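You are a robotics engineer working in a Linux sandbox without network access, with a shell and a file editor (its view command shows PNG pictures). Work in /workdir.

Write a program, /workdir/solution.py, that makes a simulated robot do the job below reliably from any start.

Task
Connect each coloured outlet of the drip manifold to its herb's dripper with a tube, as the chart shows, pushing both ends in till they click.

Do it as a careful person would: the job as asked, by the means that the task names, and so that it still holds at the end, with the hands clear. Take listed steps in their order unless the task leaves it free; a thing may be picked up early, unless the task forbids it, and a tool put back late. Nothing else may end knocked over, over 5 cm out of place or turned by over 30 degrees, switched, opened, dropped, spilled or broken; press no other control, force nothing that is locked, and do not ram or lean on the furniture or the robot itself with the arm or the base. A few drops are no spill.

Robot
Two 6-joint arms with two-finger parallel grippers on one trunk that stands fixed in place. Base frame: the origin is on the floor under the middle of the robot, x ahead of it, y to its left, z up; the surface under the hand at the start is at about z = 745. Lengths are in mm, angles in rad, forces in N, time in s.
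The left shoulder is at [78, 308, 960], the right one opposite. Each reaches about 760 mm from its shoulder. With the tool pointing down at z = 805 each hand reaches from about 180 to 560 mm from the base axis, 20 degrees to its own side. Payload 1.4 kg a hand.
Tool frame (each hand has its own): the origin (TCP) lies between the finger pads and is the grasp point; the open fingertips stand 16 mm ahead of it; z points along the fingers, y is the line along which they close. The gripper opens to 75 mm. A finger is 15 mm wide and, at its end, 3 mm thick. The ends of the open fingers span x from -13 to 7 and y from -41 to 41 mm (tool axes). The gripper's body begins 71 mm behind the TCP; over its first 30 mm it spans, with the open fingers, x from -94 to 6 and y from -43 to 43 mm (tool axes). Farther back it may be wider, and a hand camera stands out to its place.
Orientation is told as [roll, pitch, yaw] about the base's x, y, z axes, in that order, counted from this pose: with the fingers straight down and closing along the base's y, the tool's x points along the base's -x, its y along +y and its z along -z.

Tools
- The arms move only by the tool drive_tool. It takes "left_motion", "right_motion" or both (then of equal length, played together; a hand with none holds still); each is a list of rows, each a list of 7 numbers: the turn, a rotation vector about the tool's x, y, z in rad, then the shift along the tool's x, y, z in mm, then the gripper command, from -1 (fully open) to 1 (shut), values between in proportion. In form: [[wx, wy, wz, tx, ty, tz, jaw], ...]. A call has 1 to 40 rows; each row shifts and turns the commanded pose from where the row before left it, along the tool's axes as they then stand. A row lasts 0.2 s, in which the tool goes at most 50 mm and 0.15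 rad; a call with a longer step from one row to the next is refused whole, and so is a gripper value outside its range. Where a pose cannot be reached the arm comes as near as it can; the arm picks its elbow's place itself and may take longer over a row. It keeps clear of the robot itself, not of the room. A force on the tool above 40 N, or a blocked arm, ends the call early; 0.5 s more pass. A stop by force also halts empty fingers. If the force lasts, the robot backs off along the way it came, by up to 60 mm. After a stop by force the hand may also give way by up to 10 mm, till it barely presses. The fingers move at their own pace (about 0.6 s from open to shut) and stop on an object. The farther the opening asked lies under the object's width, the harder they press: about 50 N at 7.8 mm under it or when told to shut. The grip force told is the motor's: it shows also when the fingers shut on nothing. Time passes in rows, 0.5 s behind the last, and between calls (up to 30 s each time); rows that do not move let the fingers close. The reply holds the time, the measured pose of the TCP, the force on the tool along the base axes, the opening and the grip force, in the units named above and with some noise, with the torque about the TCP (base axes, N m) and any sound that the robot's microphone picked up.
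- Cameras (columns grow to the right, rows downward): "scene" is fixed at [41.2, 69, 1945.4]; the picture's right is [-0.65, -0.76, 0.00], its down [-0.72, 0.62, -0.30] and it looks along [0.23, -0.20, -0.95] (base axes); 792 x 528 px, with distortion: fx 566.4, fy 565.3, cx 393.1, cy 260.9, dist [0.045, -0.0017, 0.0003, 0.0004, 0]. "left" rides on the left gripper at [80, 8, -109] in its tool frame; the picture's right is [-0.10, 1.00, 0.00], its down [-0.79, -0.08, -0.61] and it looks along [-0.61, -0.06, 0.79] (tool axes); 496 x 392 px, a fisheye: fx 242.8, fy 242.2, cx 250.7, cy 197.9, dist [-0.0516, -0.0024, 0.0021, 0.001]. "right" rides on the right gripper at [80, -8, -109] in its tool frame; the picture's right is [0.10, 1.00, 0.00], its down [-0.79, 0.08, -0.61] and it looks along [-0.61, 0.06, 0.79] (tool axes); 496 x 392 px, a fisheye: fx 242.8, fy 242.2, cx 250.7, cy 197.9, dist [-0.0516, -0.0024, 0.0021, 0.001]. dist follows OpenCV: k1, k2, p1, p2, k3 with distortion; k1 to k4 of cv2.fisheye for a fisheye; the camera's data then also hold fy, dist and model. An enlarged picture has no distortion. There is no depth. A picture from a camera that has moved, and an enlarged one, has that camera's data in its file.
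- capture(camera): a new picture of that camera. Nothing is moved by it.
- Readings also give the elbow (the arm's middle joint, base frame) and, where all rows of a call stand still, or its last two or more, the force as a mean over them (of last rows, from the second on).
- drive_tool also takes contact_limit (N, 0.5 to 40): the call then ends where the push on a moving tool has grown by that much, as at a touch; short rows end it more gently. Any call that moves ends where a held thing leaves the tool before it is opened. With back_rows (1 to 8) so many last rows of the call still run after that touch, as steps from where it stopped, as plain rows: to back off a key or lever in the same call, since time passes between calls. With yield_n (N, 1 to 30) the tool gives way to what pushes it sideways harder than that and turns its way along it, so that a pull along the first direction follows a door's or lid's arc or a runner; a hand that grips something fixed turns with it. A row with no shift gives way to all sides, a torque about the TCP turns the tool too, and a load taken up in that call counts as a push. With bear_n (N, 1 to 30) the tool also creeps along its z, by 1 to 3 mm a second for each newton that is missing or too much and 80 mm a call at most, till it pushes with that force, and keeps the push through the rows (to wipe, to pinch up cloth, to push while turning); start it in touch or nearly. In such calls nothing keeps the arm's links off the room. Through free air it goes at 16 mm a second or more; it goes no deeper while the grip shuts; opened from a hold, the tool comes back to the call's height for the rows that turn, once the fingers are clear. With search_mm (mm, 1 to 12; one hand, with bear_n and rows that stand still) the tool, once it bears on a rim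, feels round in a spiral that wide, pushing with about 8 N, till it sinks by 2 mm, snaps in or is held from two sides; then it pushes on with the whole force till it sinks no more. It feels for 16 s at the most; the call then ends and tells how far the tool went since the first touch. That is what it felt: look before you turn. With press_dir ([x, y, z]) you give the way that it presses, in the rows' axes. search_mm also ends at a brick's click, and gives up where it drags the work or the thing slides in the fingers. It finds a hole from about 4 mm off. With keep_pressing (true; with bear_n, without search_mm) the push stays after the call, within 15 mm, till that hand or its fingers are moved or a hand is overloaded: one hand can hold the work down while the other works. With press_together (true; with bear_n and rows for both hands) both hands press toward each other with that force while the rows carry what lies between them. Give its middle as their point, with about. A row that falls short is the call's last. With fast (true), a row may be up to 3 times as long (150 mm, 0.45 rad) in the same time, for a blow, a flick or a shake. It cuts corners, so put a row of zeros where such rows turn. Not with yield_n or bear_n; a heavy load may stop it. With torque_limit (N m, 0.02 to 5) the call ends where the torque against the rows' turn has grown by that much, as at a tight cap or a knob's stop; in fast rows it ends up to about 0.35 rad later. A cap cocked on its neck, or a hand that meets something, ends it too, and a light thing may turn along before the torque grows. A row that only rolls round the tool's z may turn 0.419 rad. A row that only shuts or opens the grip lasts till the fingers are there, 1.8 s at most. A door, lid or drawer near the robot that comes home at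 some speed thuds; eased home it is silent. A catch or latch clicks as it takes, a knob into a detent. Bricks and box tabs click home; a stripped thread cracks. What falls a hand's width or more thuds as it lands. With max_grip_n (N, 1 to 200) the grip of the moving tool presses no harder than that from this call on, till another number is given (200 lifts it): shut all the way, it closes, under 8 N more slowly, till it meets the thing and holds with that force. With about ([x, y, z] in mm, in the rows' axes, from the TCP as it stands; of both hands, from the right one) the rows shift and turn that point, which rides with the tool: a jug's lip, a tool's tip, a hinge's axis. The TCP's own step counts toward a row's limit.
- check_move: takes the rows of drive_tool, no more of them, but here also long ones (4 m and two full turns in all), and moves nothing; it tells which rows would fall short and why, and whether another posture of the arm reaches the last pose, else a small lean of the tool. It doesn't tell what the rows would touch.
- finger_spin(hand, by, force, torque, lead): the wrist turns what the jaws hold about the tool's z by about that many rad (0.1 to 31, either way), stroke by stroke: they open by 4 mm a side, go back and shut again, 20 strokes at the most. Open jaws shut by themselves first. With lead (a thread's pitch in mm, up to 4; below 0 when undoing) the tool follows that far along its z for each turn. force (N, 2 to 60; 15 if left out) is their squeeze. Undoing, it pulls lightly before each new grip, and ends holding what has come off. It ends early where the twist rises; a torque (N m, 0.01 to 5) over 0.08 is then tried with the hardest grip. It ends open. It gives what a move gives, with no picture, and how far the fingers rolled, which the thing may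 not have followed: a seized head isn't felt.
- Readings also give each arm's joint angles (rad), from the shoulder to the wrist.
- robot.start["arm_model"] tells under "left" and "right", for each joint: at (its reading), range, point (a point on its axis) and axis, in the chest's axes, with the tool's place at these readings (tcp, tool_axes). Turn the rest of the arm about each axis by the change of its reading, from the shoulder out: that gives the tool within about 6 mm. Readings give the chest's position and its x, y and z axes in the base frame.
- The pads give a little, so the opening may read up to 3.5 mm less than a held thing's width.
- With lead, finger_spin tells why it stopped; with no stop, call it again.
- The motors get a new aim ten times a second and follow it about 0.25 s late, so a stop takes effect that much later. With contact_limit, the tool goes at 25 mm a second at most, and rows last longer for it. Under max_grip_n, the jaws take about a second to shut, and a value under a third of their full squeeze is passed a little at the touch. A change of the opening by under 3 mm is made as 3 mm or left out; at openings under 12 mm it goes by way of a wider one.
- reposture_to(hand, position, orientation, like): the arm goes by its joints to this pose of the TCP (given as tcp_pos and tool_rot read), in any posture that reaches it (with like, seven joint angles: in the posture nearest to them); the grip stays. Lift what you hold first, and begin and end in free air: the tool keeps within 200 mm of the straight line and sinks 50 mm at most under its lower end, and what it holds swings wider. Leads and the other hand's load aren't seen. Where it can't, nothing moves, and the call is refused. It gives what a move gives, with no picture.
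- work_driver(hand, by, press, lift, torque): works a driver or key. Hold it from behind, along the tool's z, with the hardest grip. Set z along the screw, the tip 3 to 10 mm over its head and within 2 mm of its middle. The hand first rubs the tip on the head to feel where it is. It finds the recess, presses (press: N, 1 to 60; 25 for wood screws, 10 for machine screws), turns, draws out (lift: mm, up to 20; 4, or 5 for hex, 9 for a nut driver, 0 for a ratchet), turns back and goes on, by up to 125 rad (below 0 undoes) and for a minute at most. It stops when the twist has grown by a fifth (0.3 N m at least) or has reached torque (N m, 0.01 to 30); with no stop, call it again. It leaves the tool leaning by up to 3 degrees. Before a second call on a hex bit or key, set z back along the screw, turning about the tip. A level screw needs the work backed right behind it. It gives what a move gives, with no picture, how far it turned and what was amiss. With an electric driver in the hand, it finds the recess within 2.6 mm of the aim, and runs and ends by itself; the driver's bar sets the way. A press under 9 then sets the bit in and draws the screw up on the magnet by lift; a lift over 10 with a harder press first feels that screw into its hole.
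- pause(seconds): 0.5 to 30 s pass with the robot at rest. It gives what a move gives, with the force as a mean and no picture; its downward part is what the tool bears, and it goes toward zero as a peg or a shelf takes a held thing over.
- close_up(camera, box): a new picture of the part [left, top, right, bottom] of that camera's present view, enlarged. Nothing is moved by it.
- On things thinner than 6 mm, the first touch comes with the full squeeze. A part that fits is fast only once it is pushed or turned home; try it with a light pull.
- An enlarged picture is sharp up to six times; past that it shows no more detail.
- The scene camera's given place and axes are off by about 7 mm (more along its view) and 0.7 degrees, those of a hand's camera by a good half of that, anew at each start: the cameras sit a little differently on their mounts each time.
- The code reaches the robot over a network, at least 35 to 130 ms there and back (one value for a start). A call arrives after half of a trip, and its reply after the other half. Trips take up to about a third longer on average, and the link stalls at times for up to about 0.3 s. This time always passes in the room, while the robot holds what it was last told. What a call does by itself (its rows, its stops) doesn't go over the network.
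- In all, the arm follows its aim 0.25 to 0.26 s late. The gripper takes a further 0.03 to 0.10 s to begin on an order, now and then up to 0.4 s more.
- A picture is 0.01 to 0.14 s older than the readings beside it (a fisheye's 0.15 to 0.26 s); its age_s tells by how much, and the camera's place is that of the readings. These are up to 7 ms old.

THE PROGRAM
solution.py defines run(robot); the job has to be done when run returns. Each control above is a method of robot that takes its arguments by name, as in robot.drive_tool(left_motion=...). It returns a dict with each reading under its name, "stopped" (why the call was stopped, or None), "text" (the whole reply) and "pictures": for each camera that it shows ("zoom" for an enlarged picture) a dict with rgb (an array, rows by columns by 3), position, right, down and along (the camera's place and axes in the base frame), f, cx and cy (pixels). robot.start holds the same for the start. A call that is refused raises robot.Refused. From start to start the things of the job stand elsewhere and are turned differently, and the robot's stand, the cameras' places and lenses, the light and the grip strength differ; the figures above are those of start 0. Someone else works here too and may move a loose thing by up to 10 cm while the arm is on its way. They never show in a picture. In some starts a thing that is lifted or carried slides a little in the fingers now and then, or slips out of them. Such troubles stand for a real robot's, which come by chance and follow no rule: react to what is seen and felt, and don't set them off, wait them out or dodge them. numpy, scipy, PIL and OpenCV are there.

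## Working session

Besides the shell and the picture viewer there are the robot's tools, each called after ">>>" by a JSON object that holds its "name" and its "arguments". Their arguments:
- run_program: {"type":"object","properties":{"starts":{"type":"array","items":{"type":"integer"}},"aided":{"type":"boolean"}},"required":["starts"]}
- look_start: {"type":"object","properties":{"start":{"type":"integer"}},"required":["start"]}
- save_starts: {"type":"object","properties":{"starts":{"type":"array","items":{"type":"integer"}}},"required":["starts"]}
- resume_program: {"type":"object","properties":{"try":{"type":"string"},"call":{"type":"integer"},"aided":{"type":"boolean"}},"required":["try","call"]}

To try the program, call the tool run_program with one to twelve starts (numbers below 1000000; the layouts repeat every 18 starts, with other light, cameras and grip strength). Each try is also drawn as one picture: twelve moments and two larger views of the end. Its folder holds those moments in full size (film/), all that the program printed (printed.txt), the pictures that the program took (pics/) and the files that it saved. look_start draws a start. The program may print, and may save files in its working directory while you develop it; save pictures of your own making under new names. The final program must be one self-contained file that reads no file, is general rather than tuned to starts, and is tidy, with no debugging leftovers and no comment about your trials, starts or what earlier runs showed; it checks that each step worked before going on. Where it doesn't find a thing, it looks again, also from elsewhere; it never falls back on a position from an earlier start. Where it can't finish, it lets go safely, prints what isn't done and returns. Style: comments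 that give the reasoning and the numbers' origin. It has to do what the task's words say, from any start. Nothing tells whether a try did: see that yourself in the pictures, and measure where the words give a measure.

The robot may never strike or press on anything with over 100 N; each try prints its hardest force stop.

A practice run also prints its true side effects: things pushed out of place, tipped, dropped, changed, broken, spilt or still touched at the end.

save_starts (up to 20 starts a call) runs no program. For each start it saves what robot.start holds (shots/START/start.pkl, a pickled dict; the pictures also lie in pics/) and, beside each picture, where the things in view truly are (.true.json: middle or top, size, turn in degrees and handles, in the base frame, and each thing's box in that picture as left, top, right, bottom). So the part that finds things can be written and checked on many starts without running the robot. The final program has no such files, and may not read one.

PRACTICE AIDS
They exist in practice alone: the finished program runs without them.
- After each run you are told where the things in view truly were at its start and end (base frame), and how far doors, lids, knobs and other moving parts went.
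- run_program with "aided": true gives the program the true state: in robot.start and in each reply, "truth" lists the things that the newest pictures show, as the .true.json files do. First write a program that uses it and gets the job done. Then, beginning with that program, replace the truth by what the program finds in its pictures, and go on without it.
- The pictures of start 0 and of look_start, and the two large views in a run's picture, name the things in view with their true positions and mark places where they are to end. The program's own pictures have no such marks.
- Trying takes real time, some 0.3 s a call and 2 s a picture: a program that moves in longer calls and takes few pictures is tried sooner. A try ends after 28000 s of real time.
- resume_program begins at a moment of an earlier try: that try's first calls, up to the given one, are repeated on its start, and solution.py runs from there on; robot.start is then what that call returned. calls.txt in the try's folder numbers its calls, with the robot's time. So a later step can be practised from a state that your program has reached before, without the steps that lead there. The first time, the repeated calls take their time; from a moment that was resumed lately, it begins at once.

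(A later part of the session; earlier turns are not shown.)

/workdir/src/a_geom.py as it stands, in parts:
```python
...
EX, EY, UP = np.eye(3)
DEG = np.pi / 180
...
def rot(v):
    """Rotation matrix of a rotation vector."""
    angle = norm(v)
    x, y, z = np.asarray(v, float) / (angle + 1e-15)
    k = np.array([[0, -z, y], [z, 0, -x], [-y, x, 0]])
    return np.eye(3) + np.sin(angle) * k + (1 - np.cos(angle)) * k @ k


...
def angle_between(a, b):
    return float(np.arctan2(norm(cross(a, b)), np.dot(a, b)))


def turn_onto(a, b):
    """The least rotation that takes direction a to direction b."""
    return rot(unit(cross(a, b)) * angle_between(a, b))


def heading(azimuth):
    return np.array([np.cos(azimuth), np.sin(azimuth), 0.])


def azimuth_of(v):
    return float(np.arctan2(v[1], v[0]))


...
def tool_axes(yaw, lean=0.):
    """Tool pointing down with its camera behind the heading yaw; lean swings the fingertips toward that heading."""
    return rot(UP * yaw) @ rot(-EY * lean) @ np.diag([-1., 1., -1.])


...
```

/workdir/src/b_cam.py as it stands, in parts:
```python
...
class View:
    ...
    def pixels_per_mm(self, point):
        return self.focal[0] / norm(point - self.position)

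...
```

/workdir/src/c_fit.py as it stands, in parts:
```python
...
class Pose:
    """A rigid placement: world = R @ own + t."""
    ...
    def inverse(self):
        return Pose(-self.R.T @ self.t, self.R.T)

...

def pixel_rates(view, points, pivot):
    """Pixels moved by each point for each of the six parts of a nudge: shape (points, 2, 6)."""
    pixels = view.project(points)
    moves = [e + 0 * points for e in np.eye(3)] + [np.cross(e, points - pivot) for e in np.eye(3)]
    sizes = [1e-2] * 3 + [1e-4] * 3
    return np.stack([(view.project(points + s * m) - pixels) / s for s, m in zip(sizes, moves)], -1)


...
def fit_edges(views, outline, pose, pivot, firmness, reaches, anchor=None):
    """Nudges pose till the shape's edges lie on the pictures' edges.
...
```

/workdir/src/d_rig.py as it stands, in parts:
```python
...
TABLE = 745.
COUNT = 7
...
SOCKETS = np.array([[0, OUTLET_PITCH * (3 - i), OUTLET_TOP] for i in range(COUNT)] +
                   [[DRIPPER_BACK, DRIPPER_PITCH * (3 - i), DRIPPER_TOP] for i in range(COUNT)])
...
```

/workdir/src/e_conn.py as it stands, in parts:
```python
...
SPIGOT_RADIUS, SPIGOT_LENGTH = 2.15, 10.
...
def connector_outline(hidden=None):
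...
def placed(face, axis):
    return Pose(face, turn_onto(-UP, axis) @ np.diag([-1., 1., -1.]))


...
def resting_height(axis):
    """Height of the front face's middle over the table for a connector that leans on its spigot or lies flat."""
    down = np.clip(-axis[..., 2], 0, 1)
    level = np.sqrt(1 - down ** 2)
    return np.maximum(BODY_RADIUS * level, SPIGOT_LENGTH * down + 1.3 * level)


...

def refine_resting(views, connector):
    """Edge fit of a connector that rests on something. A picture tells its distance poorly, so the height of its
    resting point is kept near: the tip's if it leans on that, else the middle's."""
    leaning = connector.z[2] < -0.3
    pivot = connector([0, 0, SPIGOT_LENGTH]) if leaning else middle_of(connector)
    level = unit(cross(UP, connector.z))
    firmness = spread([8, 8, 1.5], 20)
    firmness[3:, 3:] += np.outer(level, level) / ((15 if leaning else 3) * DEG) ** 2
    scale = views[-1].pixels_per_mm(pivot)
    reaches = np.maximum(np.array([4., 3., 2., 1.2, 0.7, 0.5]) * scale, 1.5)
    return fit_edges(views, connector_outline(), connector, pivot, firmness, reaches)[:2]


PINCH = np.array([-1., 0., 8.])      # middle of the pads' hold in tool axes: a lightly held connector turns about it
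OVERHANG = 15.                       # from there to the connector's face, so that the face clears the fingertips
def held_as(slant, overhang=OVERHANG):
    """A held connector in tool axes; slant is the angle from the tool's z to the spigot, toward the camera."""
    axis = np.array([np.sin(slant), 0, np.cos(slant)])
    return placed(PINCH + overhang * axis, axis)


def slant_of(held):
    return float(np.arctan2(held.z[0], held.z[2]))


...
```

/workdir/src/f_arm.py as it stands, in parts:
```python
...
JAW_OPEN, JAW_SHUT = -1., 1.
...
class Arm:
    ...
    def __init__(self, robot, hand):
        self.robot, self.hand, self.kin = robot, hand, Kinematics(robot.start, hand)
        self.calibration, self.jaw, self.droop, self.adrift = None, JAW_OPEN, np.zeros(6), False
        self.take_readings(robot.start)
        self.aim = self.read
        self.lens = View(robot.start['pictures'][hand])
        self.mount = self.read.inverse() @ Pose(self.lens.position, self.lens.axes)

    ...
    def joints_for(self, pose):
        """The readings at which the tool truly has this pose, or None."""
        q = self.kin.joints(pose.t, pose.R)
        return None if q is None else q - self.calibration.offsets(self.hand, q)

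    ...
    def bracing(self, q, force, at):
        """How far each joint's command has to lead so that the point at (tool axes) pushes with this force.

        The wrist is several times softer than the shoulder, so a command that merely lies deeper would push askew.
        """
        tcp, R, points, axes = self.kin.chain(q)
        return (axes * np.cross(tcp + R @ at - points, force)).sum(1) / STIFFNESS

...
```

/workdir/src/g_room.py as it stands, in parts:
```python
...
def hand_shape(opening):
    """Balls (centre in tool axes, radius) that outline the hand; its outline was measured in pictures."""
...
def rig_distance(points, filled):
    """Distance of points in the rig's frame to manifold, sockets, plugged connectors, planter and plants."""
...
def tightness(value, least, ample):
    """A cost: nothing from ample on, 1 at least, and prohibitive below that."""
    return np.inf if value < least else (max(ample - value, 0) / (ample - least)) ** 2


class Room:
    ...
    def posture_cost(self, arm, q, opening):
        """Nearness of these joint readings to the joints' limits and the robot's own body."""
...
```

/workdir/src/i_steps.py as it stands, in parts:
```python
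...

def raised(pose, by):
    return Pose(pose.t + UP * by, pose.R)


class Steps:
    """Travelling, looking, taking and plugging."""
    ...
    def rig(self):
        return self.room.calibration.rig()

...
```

View /workdir/v/a.png

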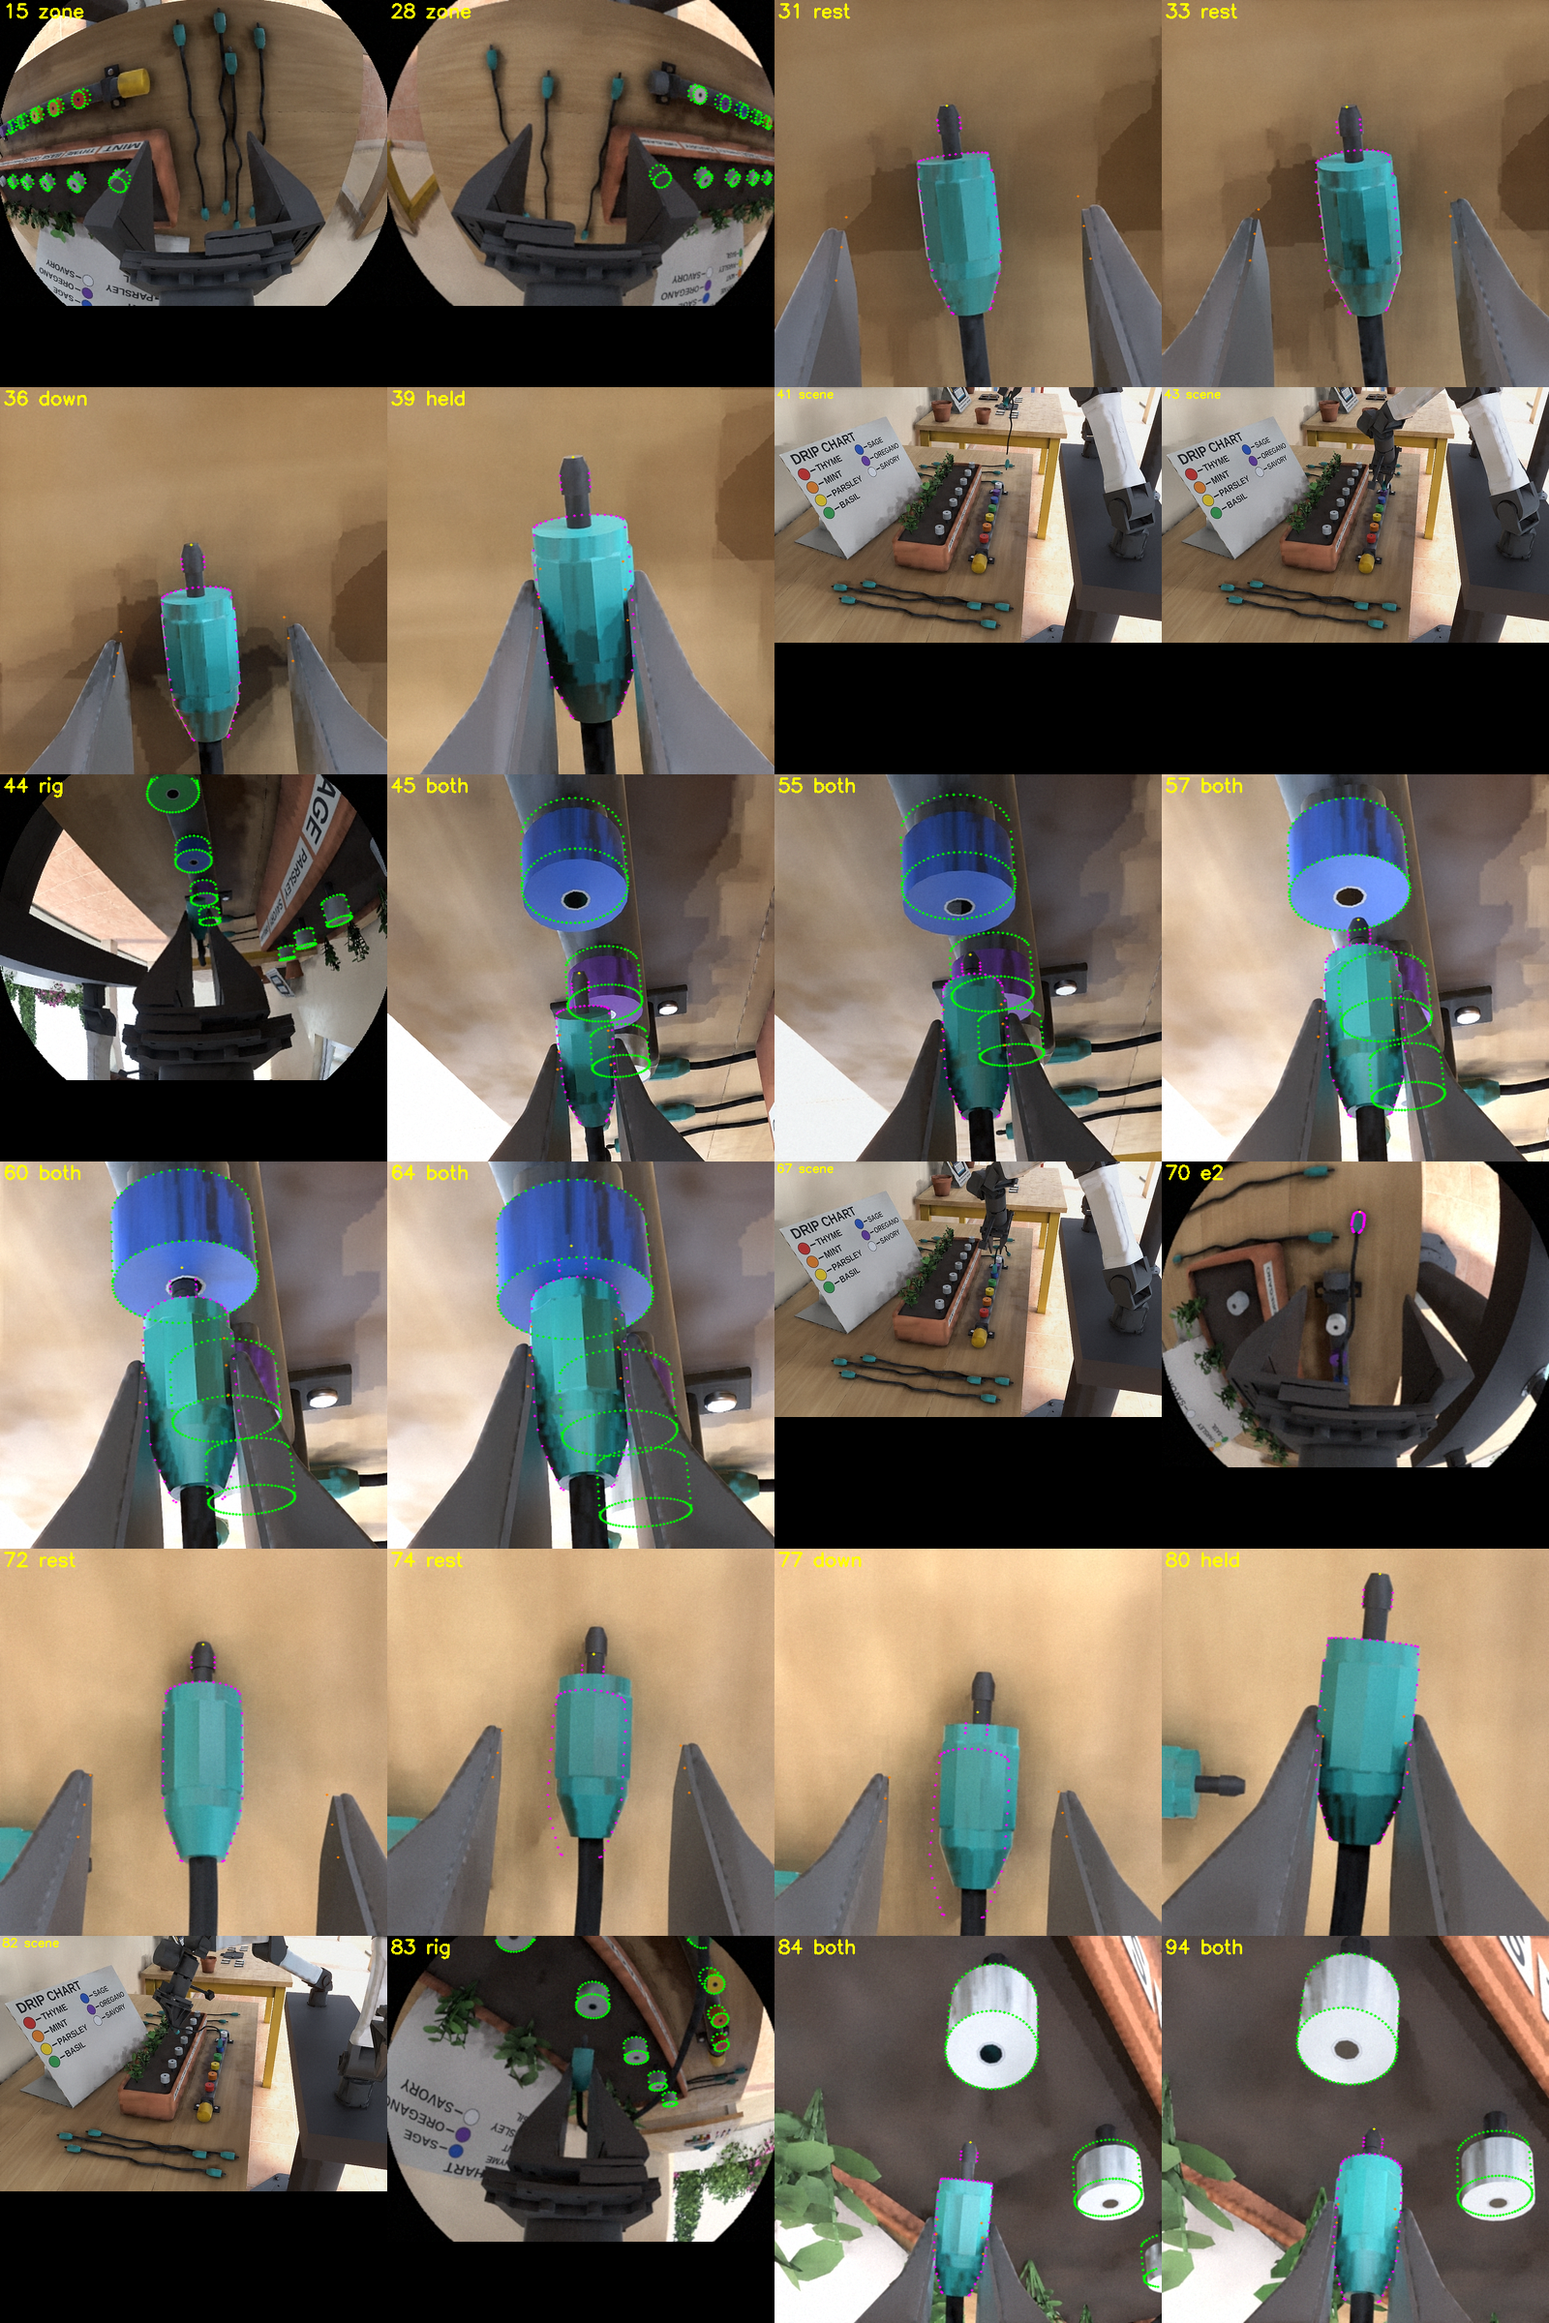

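```bash
cd /workdir; cp -r src old/src_023; python - <<'E'
import re
p='src/e_conn.py'; s=open(p).read()
s=s.replace('''def refine_resting(views, connector):''','''def refine_resting(view, connector, hidden):''')
s=s.replace('''    scale = views[-1].pixels_per_mm(pivot)
    reaches = np.maximum(np.array([4., 3., 2., 1.2, 0.7, 0.5]) * scale, 1.5)
    return fit_edges(views, connector_outline(), connector, pivot, firmness, reaches)[:2]''','''    reaches = np.maximum(np.array([4., 3., 2., 1.2, 0.7, 0.5]) * view.pixels_per_mm(pivot), 1.5)
    return fit_edges([view], connector_outline(hidden), connector, pivot, firmness, reaches)[:2]''')
open(p,'w').write(s)
E
cat > src/h_plan.py <<'E'


# ---------------------------------------------------------------- choosing grasps and yaws

TIP = np.array([0., 0., SPIGOT_LENGTH])
GRASP_SLANT = 68 * DEG      # with less, the palm meets the table or the tube's arch
PUSH_SLANT = 20 * DEG       # the push then points nearly at the wrist, and the camera stays high
MOST_PUSH = 36.             # covers the 25 N that the tightest fit takes, with joint friction; the arm stops at 40 N
HELD_WIDTH = 13.
# A tube that is plugged in at one end arches over and comes down about this far away, its free connector leaning
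# so far from the vertical (outlet, dripper).
SPAN, LANDING_TILT = (245., 225.), (52 * DEG, 40 * DEG)


def tilt_of(connector):
    return angle_between(connector.z, -UP)


def grasp_pose(connector, roll, twist, slant, opening):
    """The tool pose that takes the connector with this slant.

    The hand may be rolled about the connector's axis, and twisted about its own: closing turns the connector into line.
    """
    R = rot(connector.z * roll) @ tool_axes(azimuth_of(-connector.z), slant - tilt_of(connector)) @ rot(UP * twist)
    pose = Pose(connector([0, 0, -OVERHANG]) - R @ PINCH, R)
    lowest = pose(hand_shape(opening)[0])[:, 2].min()
    return Pose(pose.t + UP * max(0., TABLE - lowest), R)


def best_grasp(room, arm, connector, coarse=False):
    """The least cost at which this arm can take the connector, and the roll, twist, slant and opening for it."""
    best, tilt = (np.inf, None), tilt_of(connector)
    rolls = np.arange(-60, 61, 30 if coarse else 15) * DEG
    twists = [0.] if coarse else np.array([0, -14, 14, -28, 28]) * DEG
    slants = [s for s in np.arange(28, 101, 8) * DEG if -30 * DEG < s - tilt < 40 * DEG]
    options = []
    for roll, twist, slant, opening in itertools.product(rolls, twists, slants, (34., 23.)):
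        # A roll lifts one finger off a connector that lies flat; a twisted one needs a wider opening.
        cost = (roll * np.sin(tilt) ** 3 / (22 * DEG)) ** 2 + (roll / (80 * DEG)) ** 2 + (twist / (20 * DEG)) ** 2 \
            + ((slant - GRASP_SLANT) / (25 * DEG)) ** 2 + (0.3 + abs(twist) / (15 * DEG)) * (opening < 30)
        options.append((cost, (roll, twist, slant, opening)))
    for cost, grasp in sorted(options):
        if cost >= min(best[0], 6):
            break
        pose = grasp_pose(connector, *grasp)
        lifted_by = pose(PINCH)[2] - connector([0, 0, -OVERHANG])[2]
        cost += tightness(-lifted_by, -6, -3.5) + room.cost(arm, pose, grasp[3])
        if cost < best[0]:
            cost += 0.3 * room.posture_cost(arm, arm.joints_for(raised(pose, 45)), grasp[3])
        if cost < best[0]:
            best = cost, grasp
    return best


def plug_pose(top, yaw, held, height=-SPIGOT_LENGTH):
    """The tool pose that holds the connector upright with its tip this high over a socket's top."""
    R = tool_axes(yaw, slant_of(held))
    R = turn_onto(R @ held.z, -UP) @ R
    return Pose(top + UP * height - R @ held(TIP), R)


def push_cost(room, arm, socket, yaw, slant):
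    """The cost of pushing a connector home at this yaw and slant."""
    held = held_as(slant)
    pose = plug_pose(room.calibration.rig()(SOCKETS[socket]), yaw, held, -4.)
    cost = room.cost(arm, raised(pose, 4), 26.)      # any deeper, and the fingertips would count as near the socket
    if cost < np.inf:
        q = arm.joints_for(pose)
        cost += 0.5 * room.posture_cost(arm, q + arm.bracing(q, -UP * MOST_PUSH, held(TIP)), HELD_WIDTH)
    return cost


def best_lean(room, arm, socket, yaw, slant):
    """The least cost of pivoting a connector of this slant at the socket, and the hand's lean for that.

    The spigot should start at most 40 degrees off the vertical, or it may jam against the socket's side.
    """
    top, best = room.calibration.rig()(SOCKETS[socket]), (np.inf, None)
    liked = float(np.clip(slant - 40 * DEG, PUSH_SLANT, 45 * DEG))
    for change in np.array([0, 6, -6, 12, -12, 18]) * DEG:
        cost, R = (change / (12 * DEG)) ** 2, tool_axes(yaw, liked + change)
        for ahead, height in ((34, 22), (8, 30)):      # where the pads are as the swing begins and ends
            if cost < best[0]:
                cost += 0.3 * room.cost(arm, Pose(top + ahead * heading(yaw) + height * UP - R @ PINCH, R), HELD_WIDTH)
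        if cost < best[0]:
            best = cost, liked + change
    return best


def best_plugging(room, arm, socket, slant, tube_toward, leeway):
    """The least cost of plugging a connector held at this slant, with the yaw and the slant to do it at.

    The tube leaves the hand on the palm's side, so the yaw should lie within about leeway of where the tube goes.
    """
    best = (np.inf, None, None)
    turns = np.arange(-2 * leeway, 2.01 * leeway, 10 * DEG)
    options = [(0.6 * (turn / leeway) ** 2 + (change / (14 * DEG)) ** 2, tube_toward + turn, PUSH_SLANT + change)
               for turn in turns for change in np.array([0, 12, -12]) * DEG]
    for cost, yaw, pushed_at in sorted(options):
        if cost >= best[0]:
            break
        cost += push_cost(room, arm, socket, yaw, pushed_at)
        if cost < best[0]:      # pivoting often ends some degrees short
            cost += 0.3 * min(push_cost(room, arm, socket, yaw, pushed_at + 10 * DEG), 3.)
        if cost < best[0]:
            cost += best_lean(room, arm, socket, yaw, slant)[0]
        if cost < best[0]:
            best = cost, yaw, pushed_at
    return best


def landing(room, socket, azimuth):
    """How the free connector comes to rest when the tube is laid from this socket toward the azimuth."""
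    tilt = LANDING_TILT[socket >= COUNT]
    axis = np.sin(tilt) * heading(azimuth) - np.cos(tilt) * UP
    face = room.calibration.rig()(SOCKETS[socket]) + SPAN[socket >= COUNT] * heading(azimuth)
    return placed([face[0], face[1], TABLE + resting_height(axis)], axis)


def lands_freely(room, connector):
    """On bare table, and not behind its front edge, which lies at least 110 mm before the manifold."""
    points = room.calibration.rig().inverse()(connector([[0, 0, 10], [0, 0, -15], [0, 0, -45]]))
    return -95 < points[0, 0] < 228 and rig_distance(points, room.filled).min() > 12


def best_finishing(room, arm, first, second, slant=GRASP_SLANT):
    """best_plugging for the second end of a tube that is plugged in at first."""
    back = azimuth_of(room.calibration.rig().R @ (SOCKETS[first] - SOCKETS[second]))
    return best_plugging(room, arm, second, slant, back, 80 * DEG)


def best_laying(room, arms, pair):
    """For each arm that may start the tube: the least cost, the socket to fill first and where to lay the tube."""
    best = {arm: (np.inf, None, None) for arm in arms}
    for first, second in (pair, pair[::-1]):
        finish = {arm: best_finishing(room, arm, first, second)[0] for arm in arms}
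        azimuths = np.arange(-180, 180, 5) * DEG
        retake = np.full(len(azimuths), 5.)
        for i, azimuth in enumerate(azimuths):
            free_end = landing(room, first, azimuth)
            if lands_freely(room, free_end):
                for arm in [arm for arm in arms if finish[arm] < np.inf]:
                    retake[i] = min(retake[i], best_grasp(room, arm, free_end, coarse=True)[0] + 0.5 * finish[arm])
        # The tube comes down some degrees off where it is aimed, so the neighbouring azimuths count too.
        likely = sum(share * np.roll(retake, k - 2) for k, share in enumerate((0.1, 0.25, 0.3, 0.25, 0.1)))
        for i, arm in itertools.product(sorted(np.flatnonzero(retake < 5), key=likely.__getitem__), arms):
            if likely[i] < best[arm][0]:
                cost = likely[i] + best_plugging(room, arm, first, GRASP_SLANT, azimuths[i], 20 * DEG)[0]
                if cost < best[arm][0]:
                    best[arm] = cost, first, azimuths[i]
    return best
E
python - <<'E'
p='/workdir/src/c_fit.py'; s=open(p).read()
s=s.replace('''def pixel_rates(''','''def raised(pose, by):
    return Pose(pose.t + UP * by, pose.R)


def pixel_rates(''',1)
open(p,'w').write(s)
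p='/workdir/src/i_steps.py'; s=open(p).read()
s=s.replace('''def raised(pose, by):
    return Pose(pose.t + UP * by, pose.R)


''','')
open(p,'w').write(s)
p='/workdir/src/f_arm.py'; s=open(p).read()
s=s.replace("self.calibration, self.jaw, self.droop, self.adrift = None, JAW_OPEN, np.zeros(6), False","self.calibration, self.jaw, self.droop = None, JAW_OPEN, np.zeros(6)")
open(p,'w').write(s)
E
cat t13.py
```

```text
exec(open('/workdir/dev.py').read())
class R: pass
RIG=[(284,-194),(284,-154),(338,-2),(328,-200),(328,-196),(268,-190),(379,48),(280,-248),(328,2),(282,-128),(326,0),(242,-104),(330,4),(329,98),(230,-172),(334,-10),(282,-142),(274,-154)]
M=[1,0,4,2,3,6,5]
for s in map(int,sys.argv[1:]):
    r=R(); r.start=start(s); arms=[Arm(r,h) for h in HANDS]; cal=Calibration(Pose([*RIG[s],745])); room=Room(cal); t=time.time()
    for a in arms: a.calibration=cal
    print(s,RIG[s])
    for o in (4,3,2,0,6,1,5):
        b=best_laying(room,arms,(o,7+M[o]))
        print('   ',o,M[o],' | '.join(f'{a.hand[0]} {c:.1f} {"" if f is None else ("O" if f<7 else "D")} {0 if z is None else z/DEG:.0f}' for a,(c,f,z) in b.items()))
        room.filled|={o,7+M[o]}; room.joined.append((o,7+M[o]))
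    for c,y in truth(s).items():
        if c[0]<450: k=placed(np.array(c)+[-10,0,0],-EX); print('   pick',c[:2],[round(best_grasp(room,a,k)[0],1) for a in arms],end='')
    print(round(time.time()-t))
```

```bash
cd /workdir; (python t13.py 6 14 11 7 13 > v/p1.txt &  python t13.py 0 2 3 5 17 > v/p2.txt; wait); cat v/p1.txt v/p2.txt
```

```text
6 (379, 48)
    4 3 l 1.2 O -100 | r 1.3 O 105
    3 2 l 1.6 D -135 | r 1.9 O 105
    2 4 l 1.8 O -105 | r 2.4 D 135
    0 1 l 0.8 D 90 | r 2.8 O 85
    6 5 l 0.5 O -85 | r 0.6 O -80
    1 0 l 0.6 D 95 | r 1.5 O 75
    5 6 l 0.7 O -80 | r 0.9 O -75
   pick (318.0, 360.0) [np.float64(0.0), inf]   pick (396.0, -226.0) [inf, np.float64(2.6)]   pick (305.0, 415.0) [np.float64(0.0), inf]   pick (402.0, -322.0) [inf, np.float64(0.0)]   pick (365.0, 424.0) [np.float64(0.0), inf]7
14 (230, -172)
    4 3 l 2.9 O -90 | r 4.7 O -90
    3 2 l inf  0 | r 3.0 D 105
    2 4 l inf  0 | r 3.7 D -110
    0 1 l 1.7 D 70 | r 0.8 D 100
    6 5 l inf  0 | r 1.4 D -110
    1 0 l 2.7 D 70 | r 1.8 D 100
    5 6 l 7.5 O -90 | r 1.7 D -125
   pick (236.0, 166.0) [np.float64(0.0), np.float64(1.3)]   pick (290.0, -462.0) [inf, np.float64(2.8)]   pick (247.0, 229.0) [np.float64(0.0), np.float64(2.6)]   pick (184.0, -608.0) [inf, np.float64(0.0)]   pick (179.0, 240.0) [np.float64(0.0), np.float64(1.9)]10
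11 (242, -104)
    4 3 l 0.9 O -90 | r 2.5 O -85
    3 2 l 4.3 D -105 | r 3.1 D 105
    2 4 l 3.0 D -115 | r 4.4 D -110
    0 1 l 1.5 D 70 | r 0.4 D 105
    6 5 l 4.8 O -85 | r 1.6 D -90
    1 0 l 1.7 D 75 | r 0.7 D 105
    5 6 l 2.5 O -90 | r 1.4 D -110
   pick (256.0, 211.0) [np.float64(0.4), np.float64(4.5)]   pick (258.0, -381.0) [inf, np.float64(3.9)]   pick (180.0, 183.0) [np.float64(1.1), np.float64(1.5)]   pick (220.0, -418.0) [inf, np.float64(0.5)]   pick (231.0, 291.0) [np.float64(0.0), inf]11
7 (280, -248)
    4 3 l inf  0 | r 1.7 O -100
    3 2 l 4.3 O -105 | r 2.7 O 105
    2 4 l 2.3 O -105 | r 1.6 D -110
    0 1 l 1.9 O -105 | r 0.2 D 105
    6 5 l inf  0 | r 0.4 D -115
    1 0 l 2.3 D 70 | r 0.6 O 80
    5 6 l inf  0 | r 0.6 D -125
   pick (302.0, 54.0) [np.float64(1.5), np.float64(1.5)]   pick (322.0, -543.0) [inf, np.float64(2.2)]   pick (217.0, 118.0) [np.float64(0.0), np.float64(0.0)]   pick (215.0, -599.0) [inf, np.float64(0.0)]   pick (301.0, 137.0) [np.float64(0.0), np.float64(1.0)]7
13 (329, 98)
    4 3 l 1.1 O -100 | r 1.3 O 105
    3 2 l 1.9 D -135 | r 1.9 O 105
    2 4 l 1.3 D -115 | r 1.9 D 135
    0 1 l 0.7 D 95 | r inf  0
    6 5 l 0.1 D -110 | r 0.6 O -70
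    1 0 l 0.6 D 100 | r 2.3 O 90
    5 6 l 0.7 O -75 | r 1.1 D -75
   pick (274.0, 366.0) [np.float64(1.7), inf]   pick (344.0, -223.0) [inf, np.float64(0.1)]   pick (318.0, 471.0) [np.float64(0.0), inf]   pick (322.0, -269.0) [inf, np.float64(0.0)]   pick (384.0, 508.0) [np.float64(0.1), inf]   pick (292.0, -342.0) [inf, np.float64(0.0)]8
0 (284, -194)
    4 3 l 2.8 O -100 | r 1.5 O -95
    3 2 l 2.2 O -105 | r 2.2 O 105
    2 4 l 2.0 O -105 | r 2.2 D -110
    0 1 l 1.4 D 65 | r 0.2 D 105
    6 5 l inf  0 | r 0.4 D -105
    1 0 l 1.7 D 70 | r 0.6 O 75
    5 6 l inf  0 | r 0.6 D -115
   pick (311.0, 96.0) [np.float64(2.8), np.float64(3.3)]   pick (289.0, -492.0) [inf, np.float64(1.2)]   pick (212.0, 133.0) [np.float64(0.0), np.float64(0.1)]   pick (290.0, -554.0) [inf, np.float64(0.0)]   pick (318.0, 202.0) [np.float64(0.0), np.float64(3.2)]8
2 (338, -2)
    4 3 l 0.4 O -100 | r 1.3 O 105
    3 2 l 1.5 D -135 | r 1.9 O 105
    2 4 l 1.8 O -105 | r 1.6 D 140
    0 1 l 0.9 O 80 | r 0.6 O 90
    6 5 l 0.7 O -90 | r 0.9 O -85
    1 0 l 0.9 D 90 | r 0.8 O 80
    5 6 l 0.9 O -85 | r 0.9 D -90
   pick (347.0, 324.0) [np.float64(0.0), inf]   pick (348.0, -294.0) [inf, np.float64(2.0)]   pick (262.0, 300.0) [np.float64(0.5), inf]   pick (272.0, -272.0) [inf, np.float64(0.6)]   pick (273.0, 392.0) [np.float64(0.0), inf]8
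3 (328, -200)
    4 3 l inf  0 | r 1.1 O -95
    3 2 l 3.0 O -105 | r 2.4 D 140
    2 4 l 1.8 O -105 | r 1.7 D -110
    0 1 l 0.5 O 60 | r 0.1 D 105
    6 5 l inf  0 | r 0.3 D -105
    1 0 l 1.2 D 70 | r 0.3 D 120
    5 6 l inf  0 | r 0.5 D -115
   pick (304.0, 117.0) [np.float64(0.4), np.float64(0.9)]   pick (278.0, -500.0) [inf, np.float64(0.1)]   pick (298.0, 158.0) [np.float64(0.0), np.float64(1.6)]   pick (353.0, -578.0) [inf, np.float64(0.1)]   pick (258.0, 196.0) [np.float64(0.0), np.float64(1.6)]6
5 (268, -190)
    4 3 l 2.6 O -95 | r 1.9 O -90
    3 2 l 2.6 O -105 | r 2.5 O 105
    2 4 l 2.5 O -105 | r 2.7 D -110
    0 1 l 1.4 D 65 | r 0.2 D 105
    6 5 l inf  0 | r 0.5 D -105
    1 0 l 1.8 D 70 | r 0.7 O 80
    5 6 l inf  0 | r 0.7 D -115
   pick (273.0, 105.0) [np.float64(1.6), np.float64(1.6)]   pick (216.0, -561.0) [inf, np.float64(0.0)]   pick (200.0, 129.0) [np.float64(0.0), np.float64(0.0)]   pick (336.0, -476.0) [inf, np.float64(3.9)]   pick (274.0, 197.0) [np.float64(0.0), np.float64(1.7)]8
17 (274, -154)
    4 3 l 1.1 O -95 | r 1.7 O -85
    3 2 l 2.2 O -105 | r 2.2 O 105
    2 4 l 2.1 O -105 | r 3.0 D -110
    0 1 l 1.2 D 70 | r 0.2 O 75
    6 5 l inf  0 | r 0.6 D -100
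    1 0 l 1.9 D 70 | r 0.6 O 80
    5 6 l 4.1 O -90 | r 0.7 D -110
   pick (299.0, 159.0) [np.float64(0.6), np.float64(2.1)]   pick (264.0, -440.0) [inf, np.float64(1.9)]   pick (234.0, 198.0) [np.float64(0.0), np.float64(1.6)]   pick (215.0, -518.0) [inf, np.float64(0.0)]   pick (314.0, 246.0) [np.float64(0.0), inf]   pick (248.0, -591.0) [inf, np.float64(0.0)]8
```

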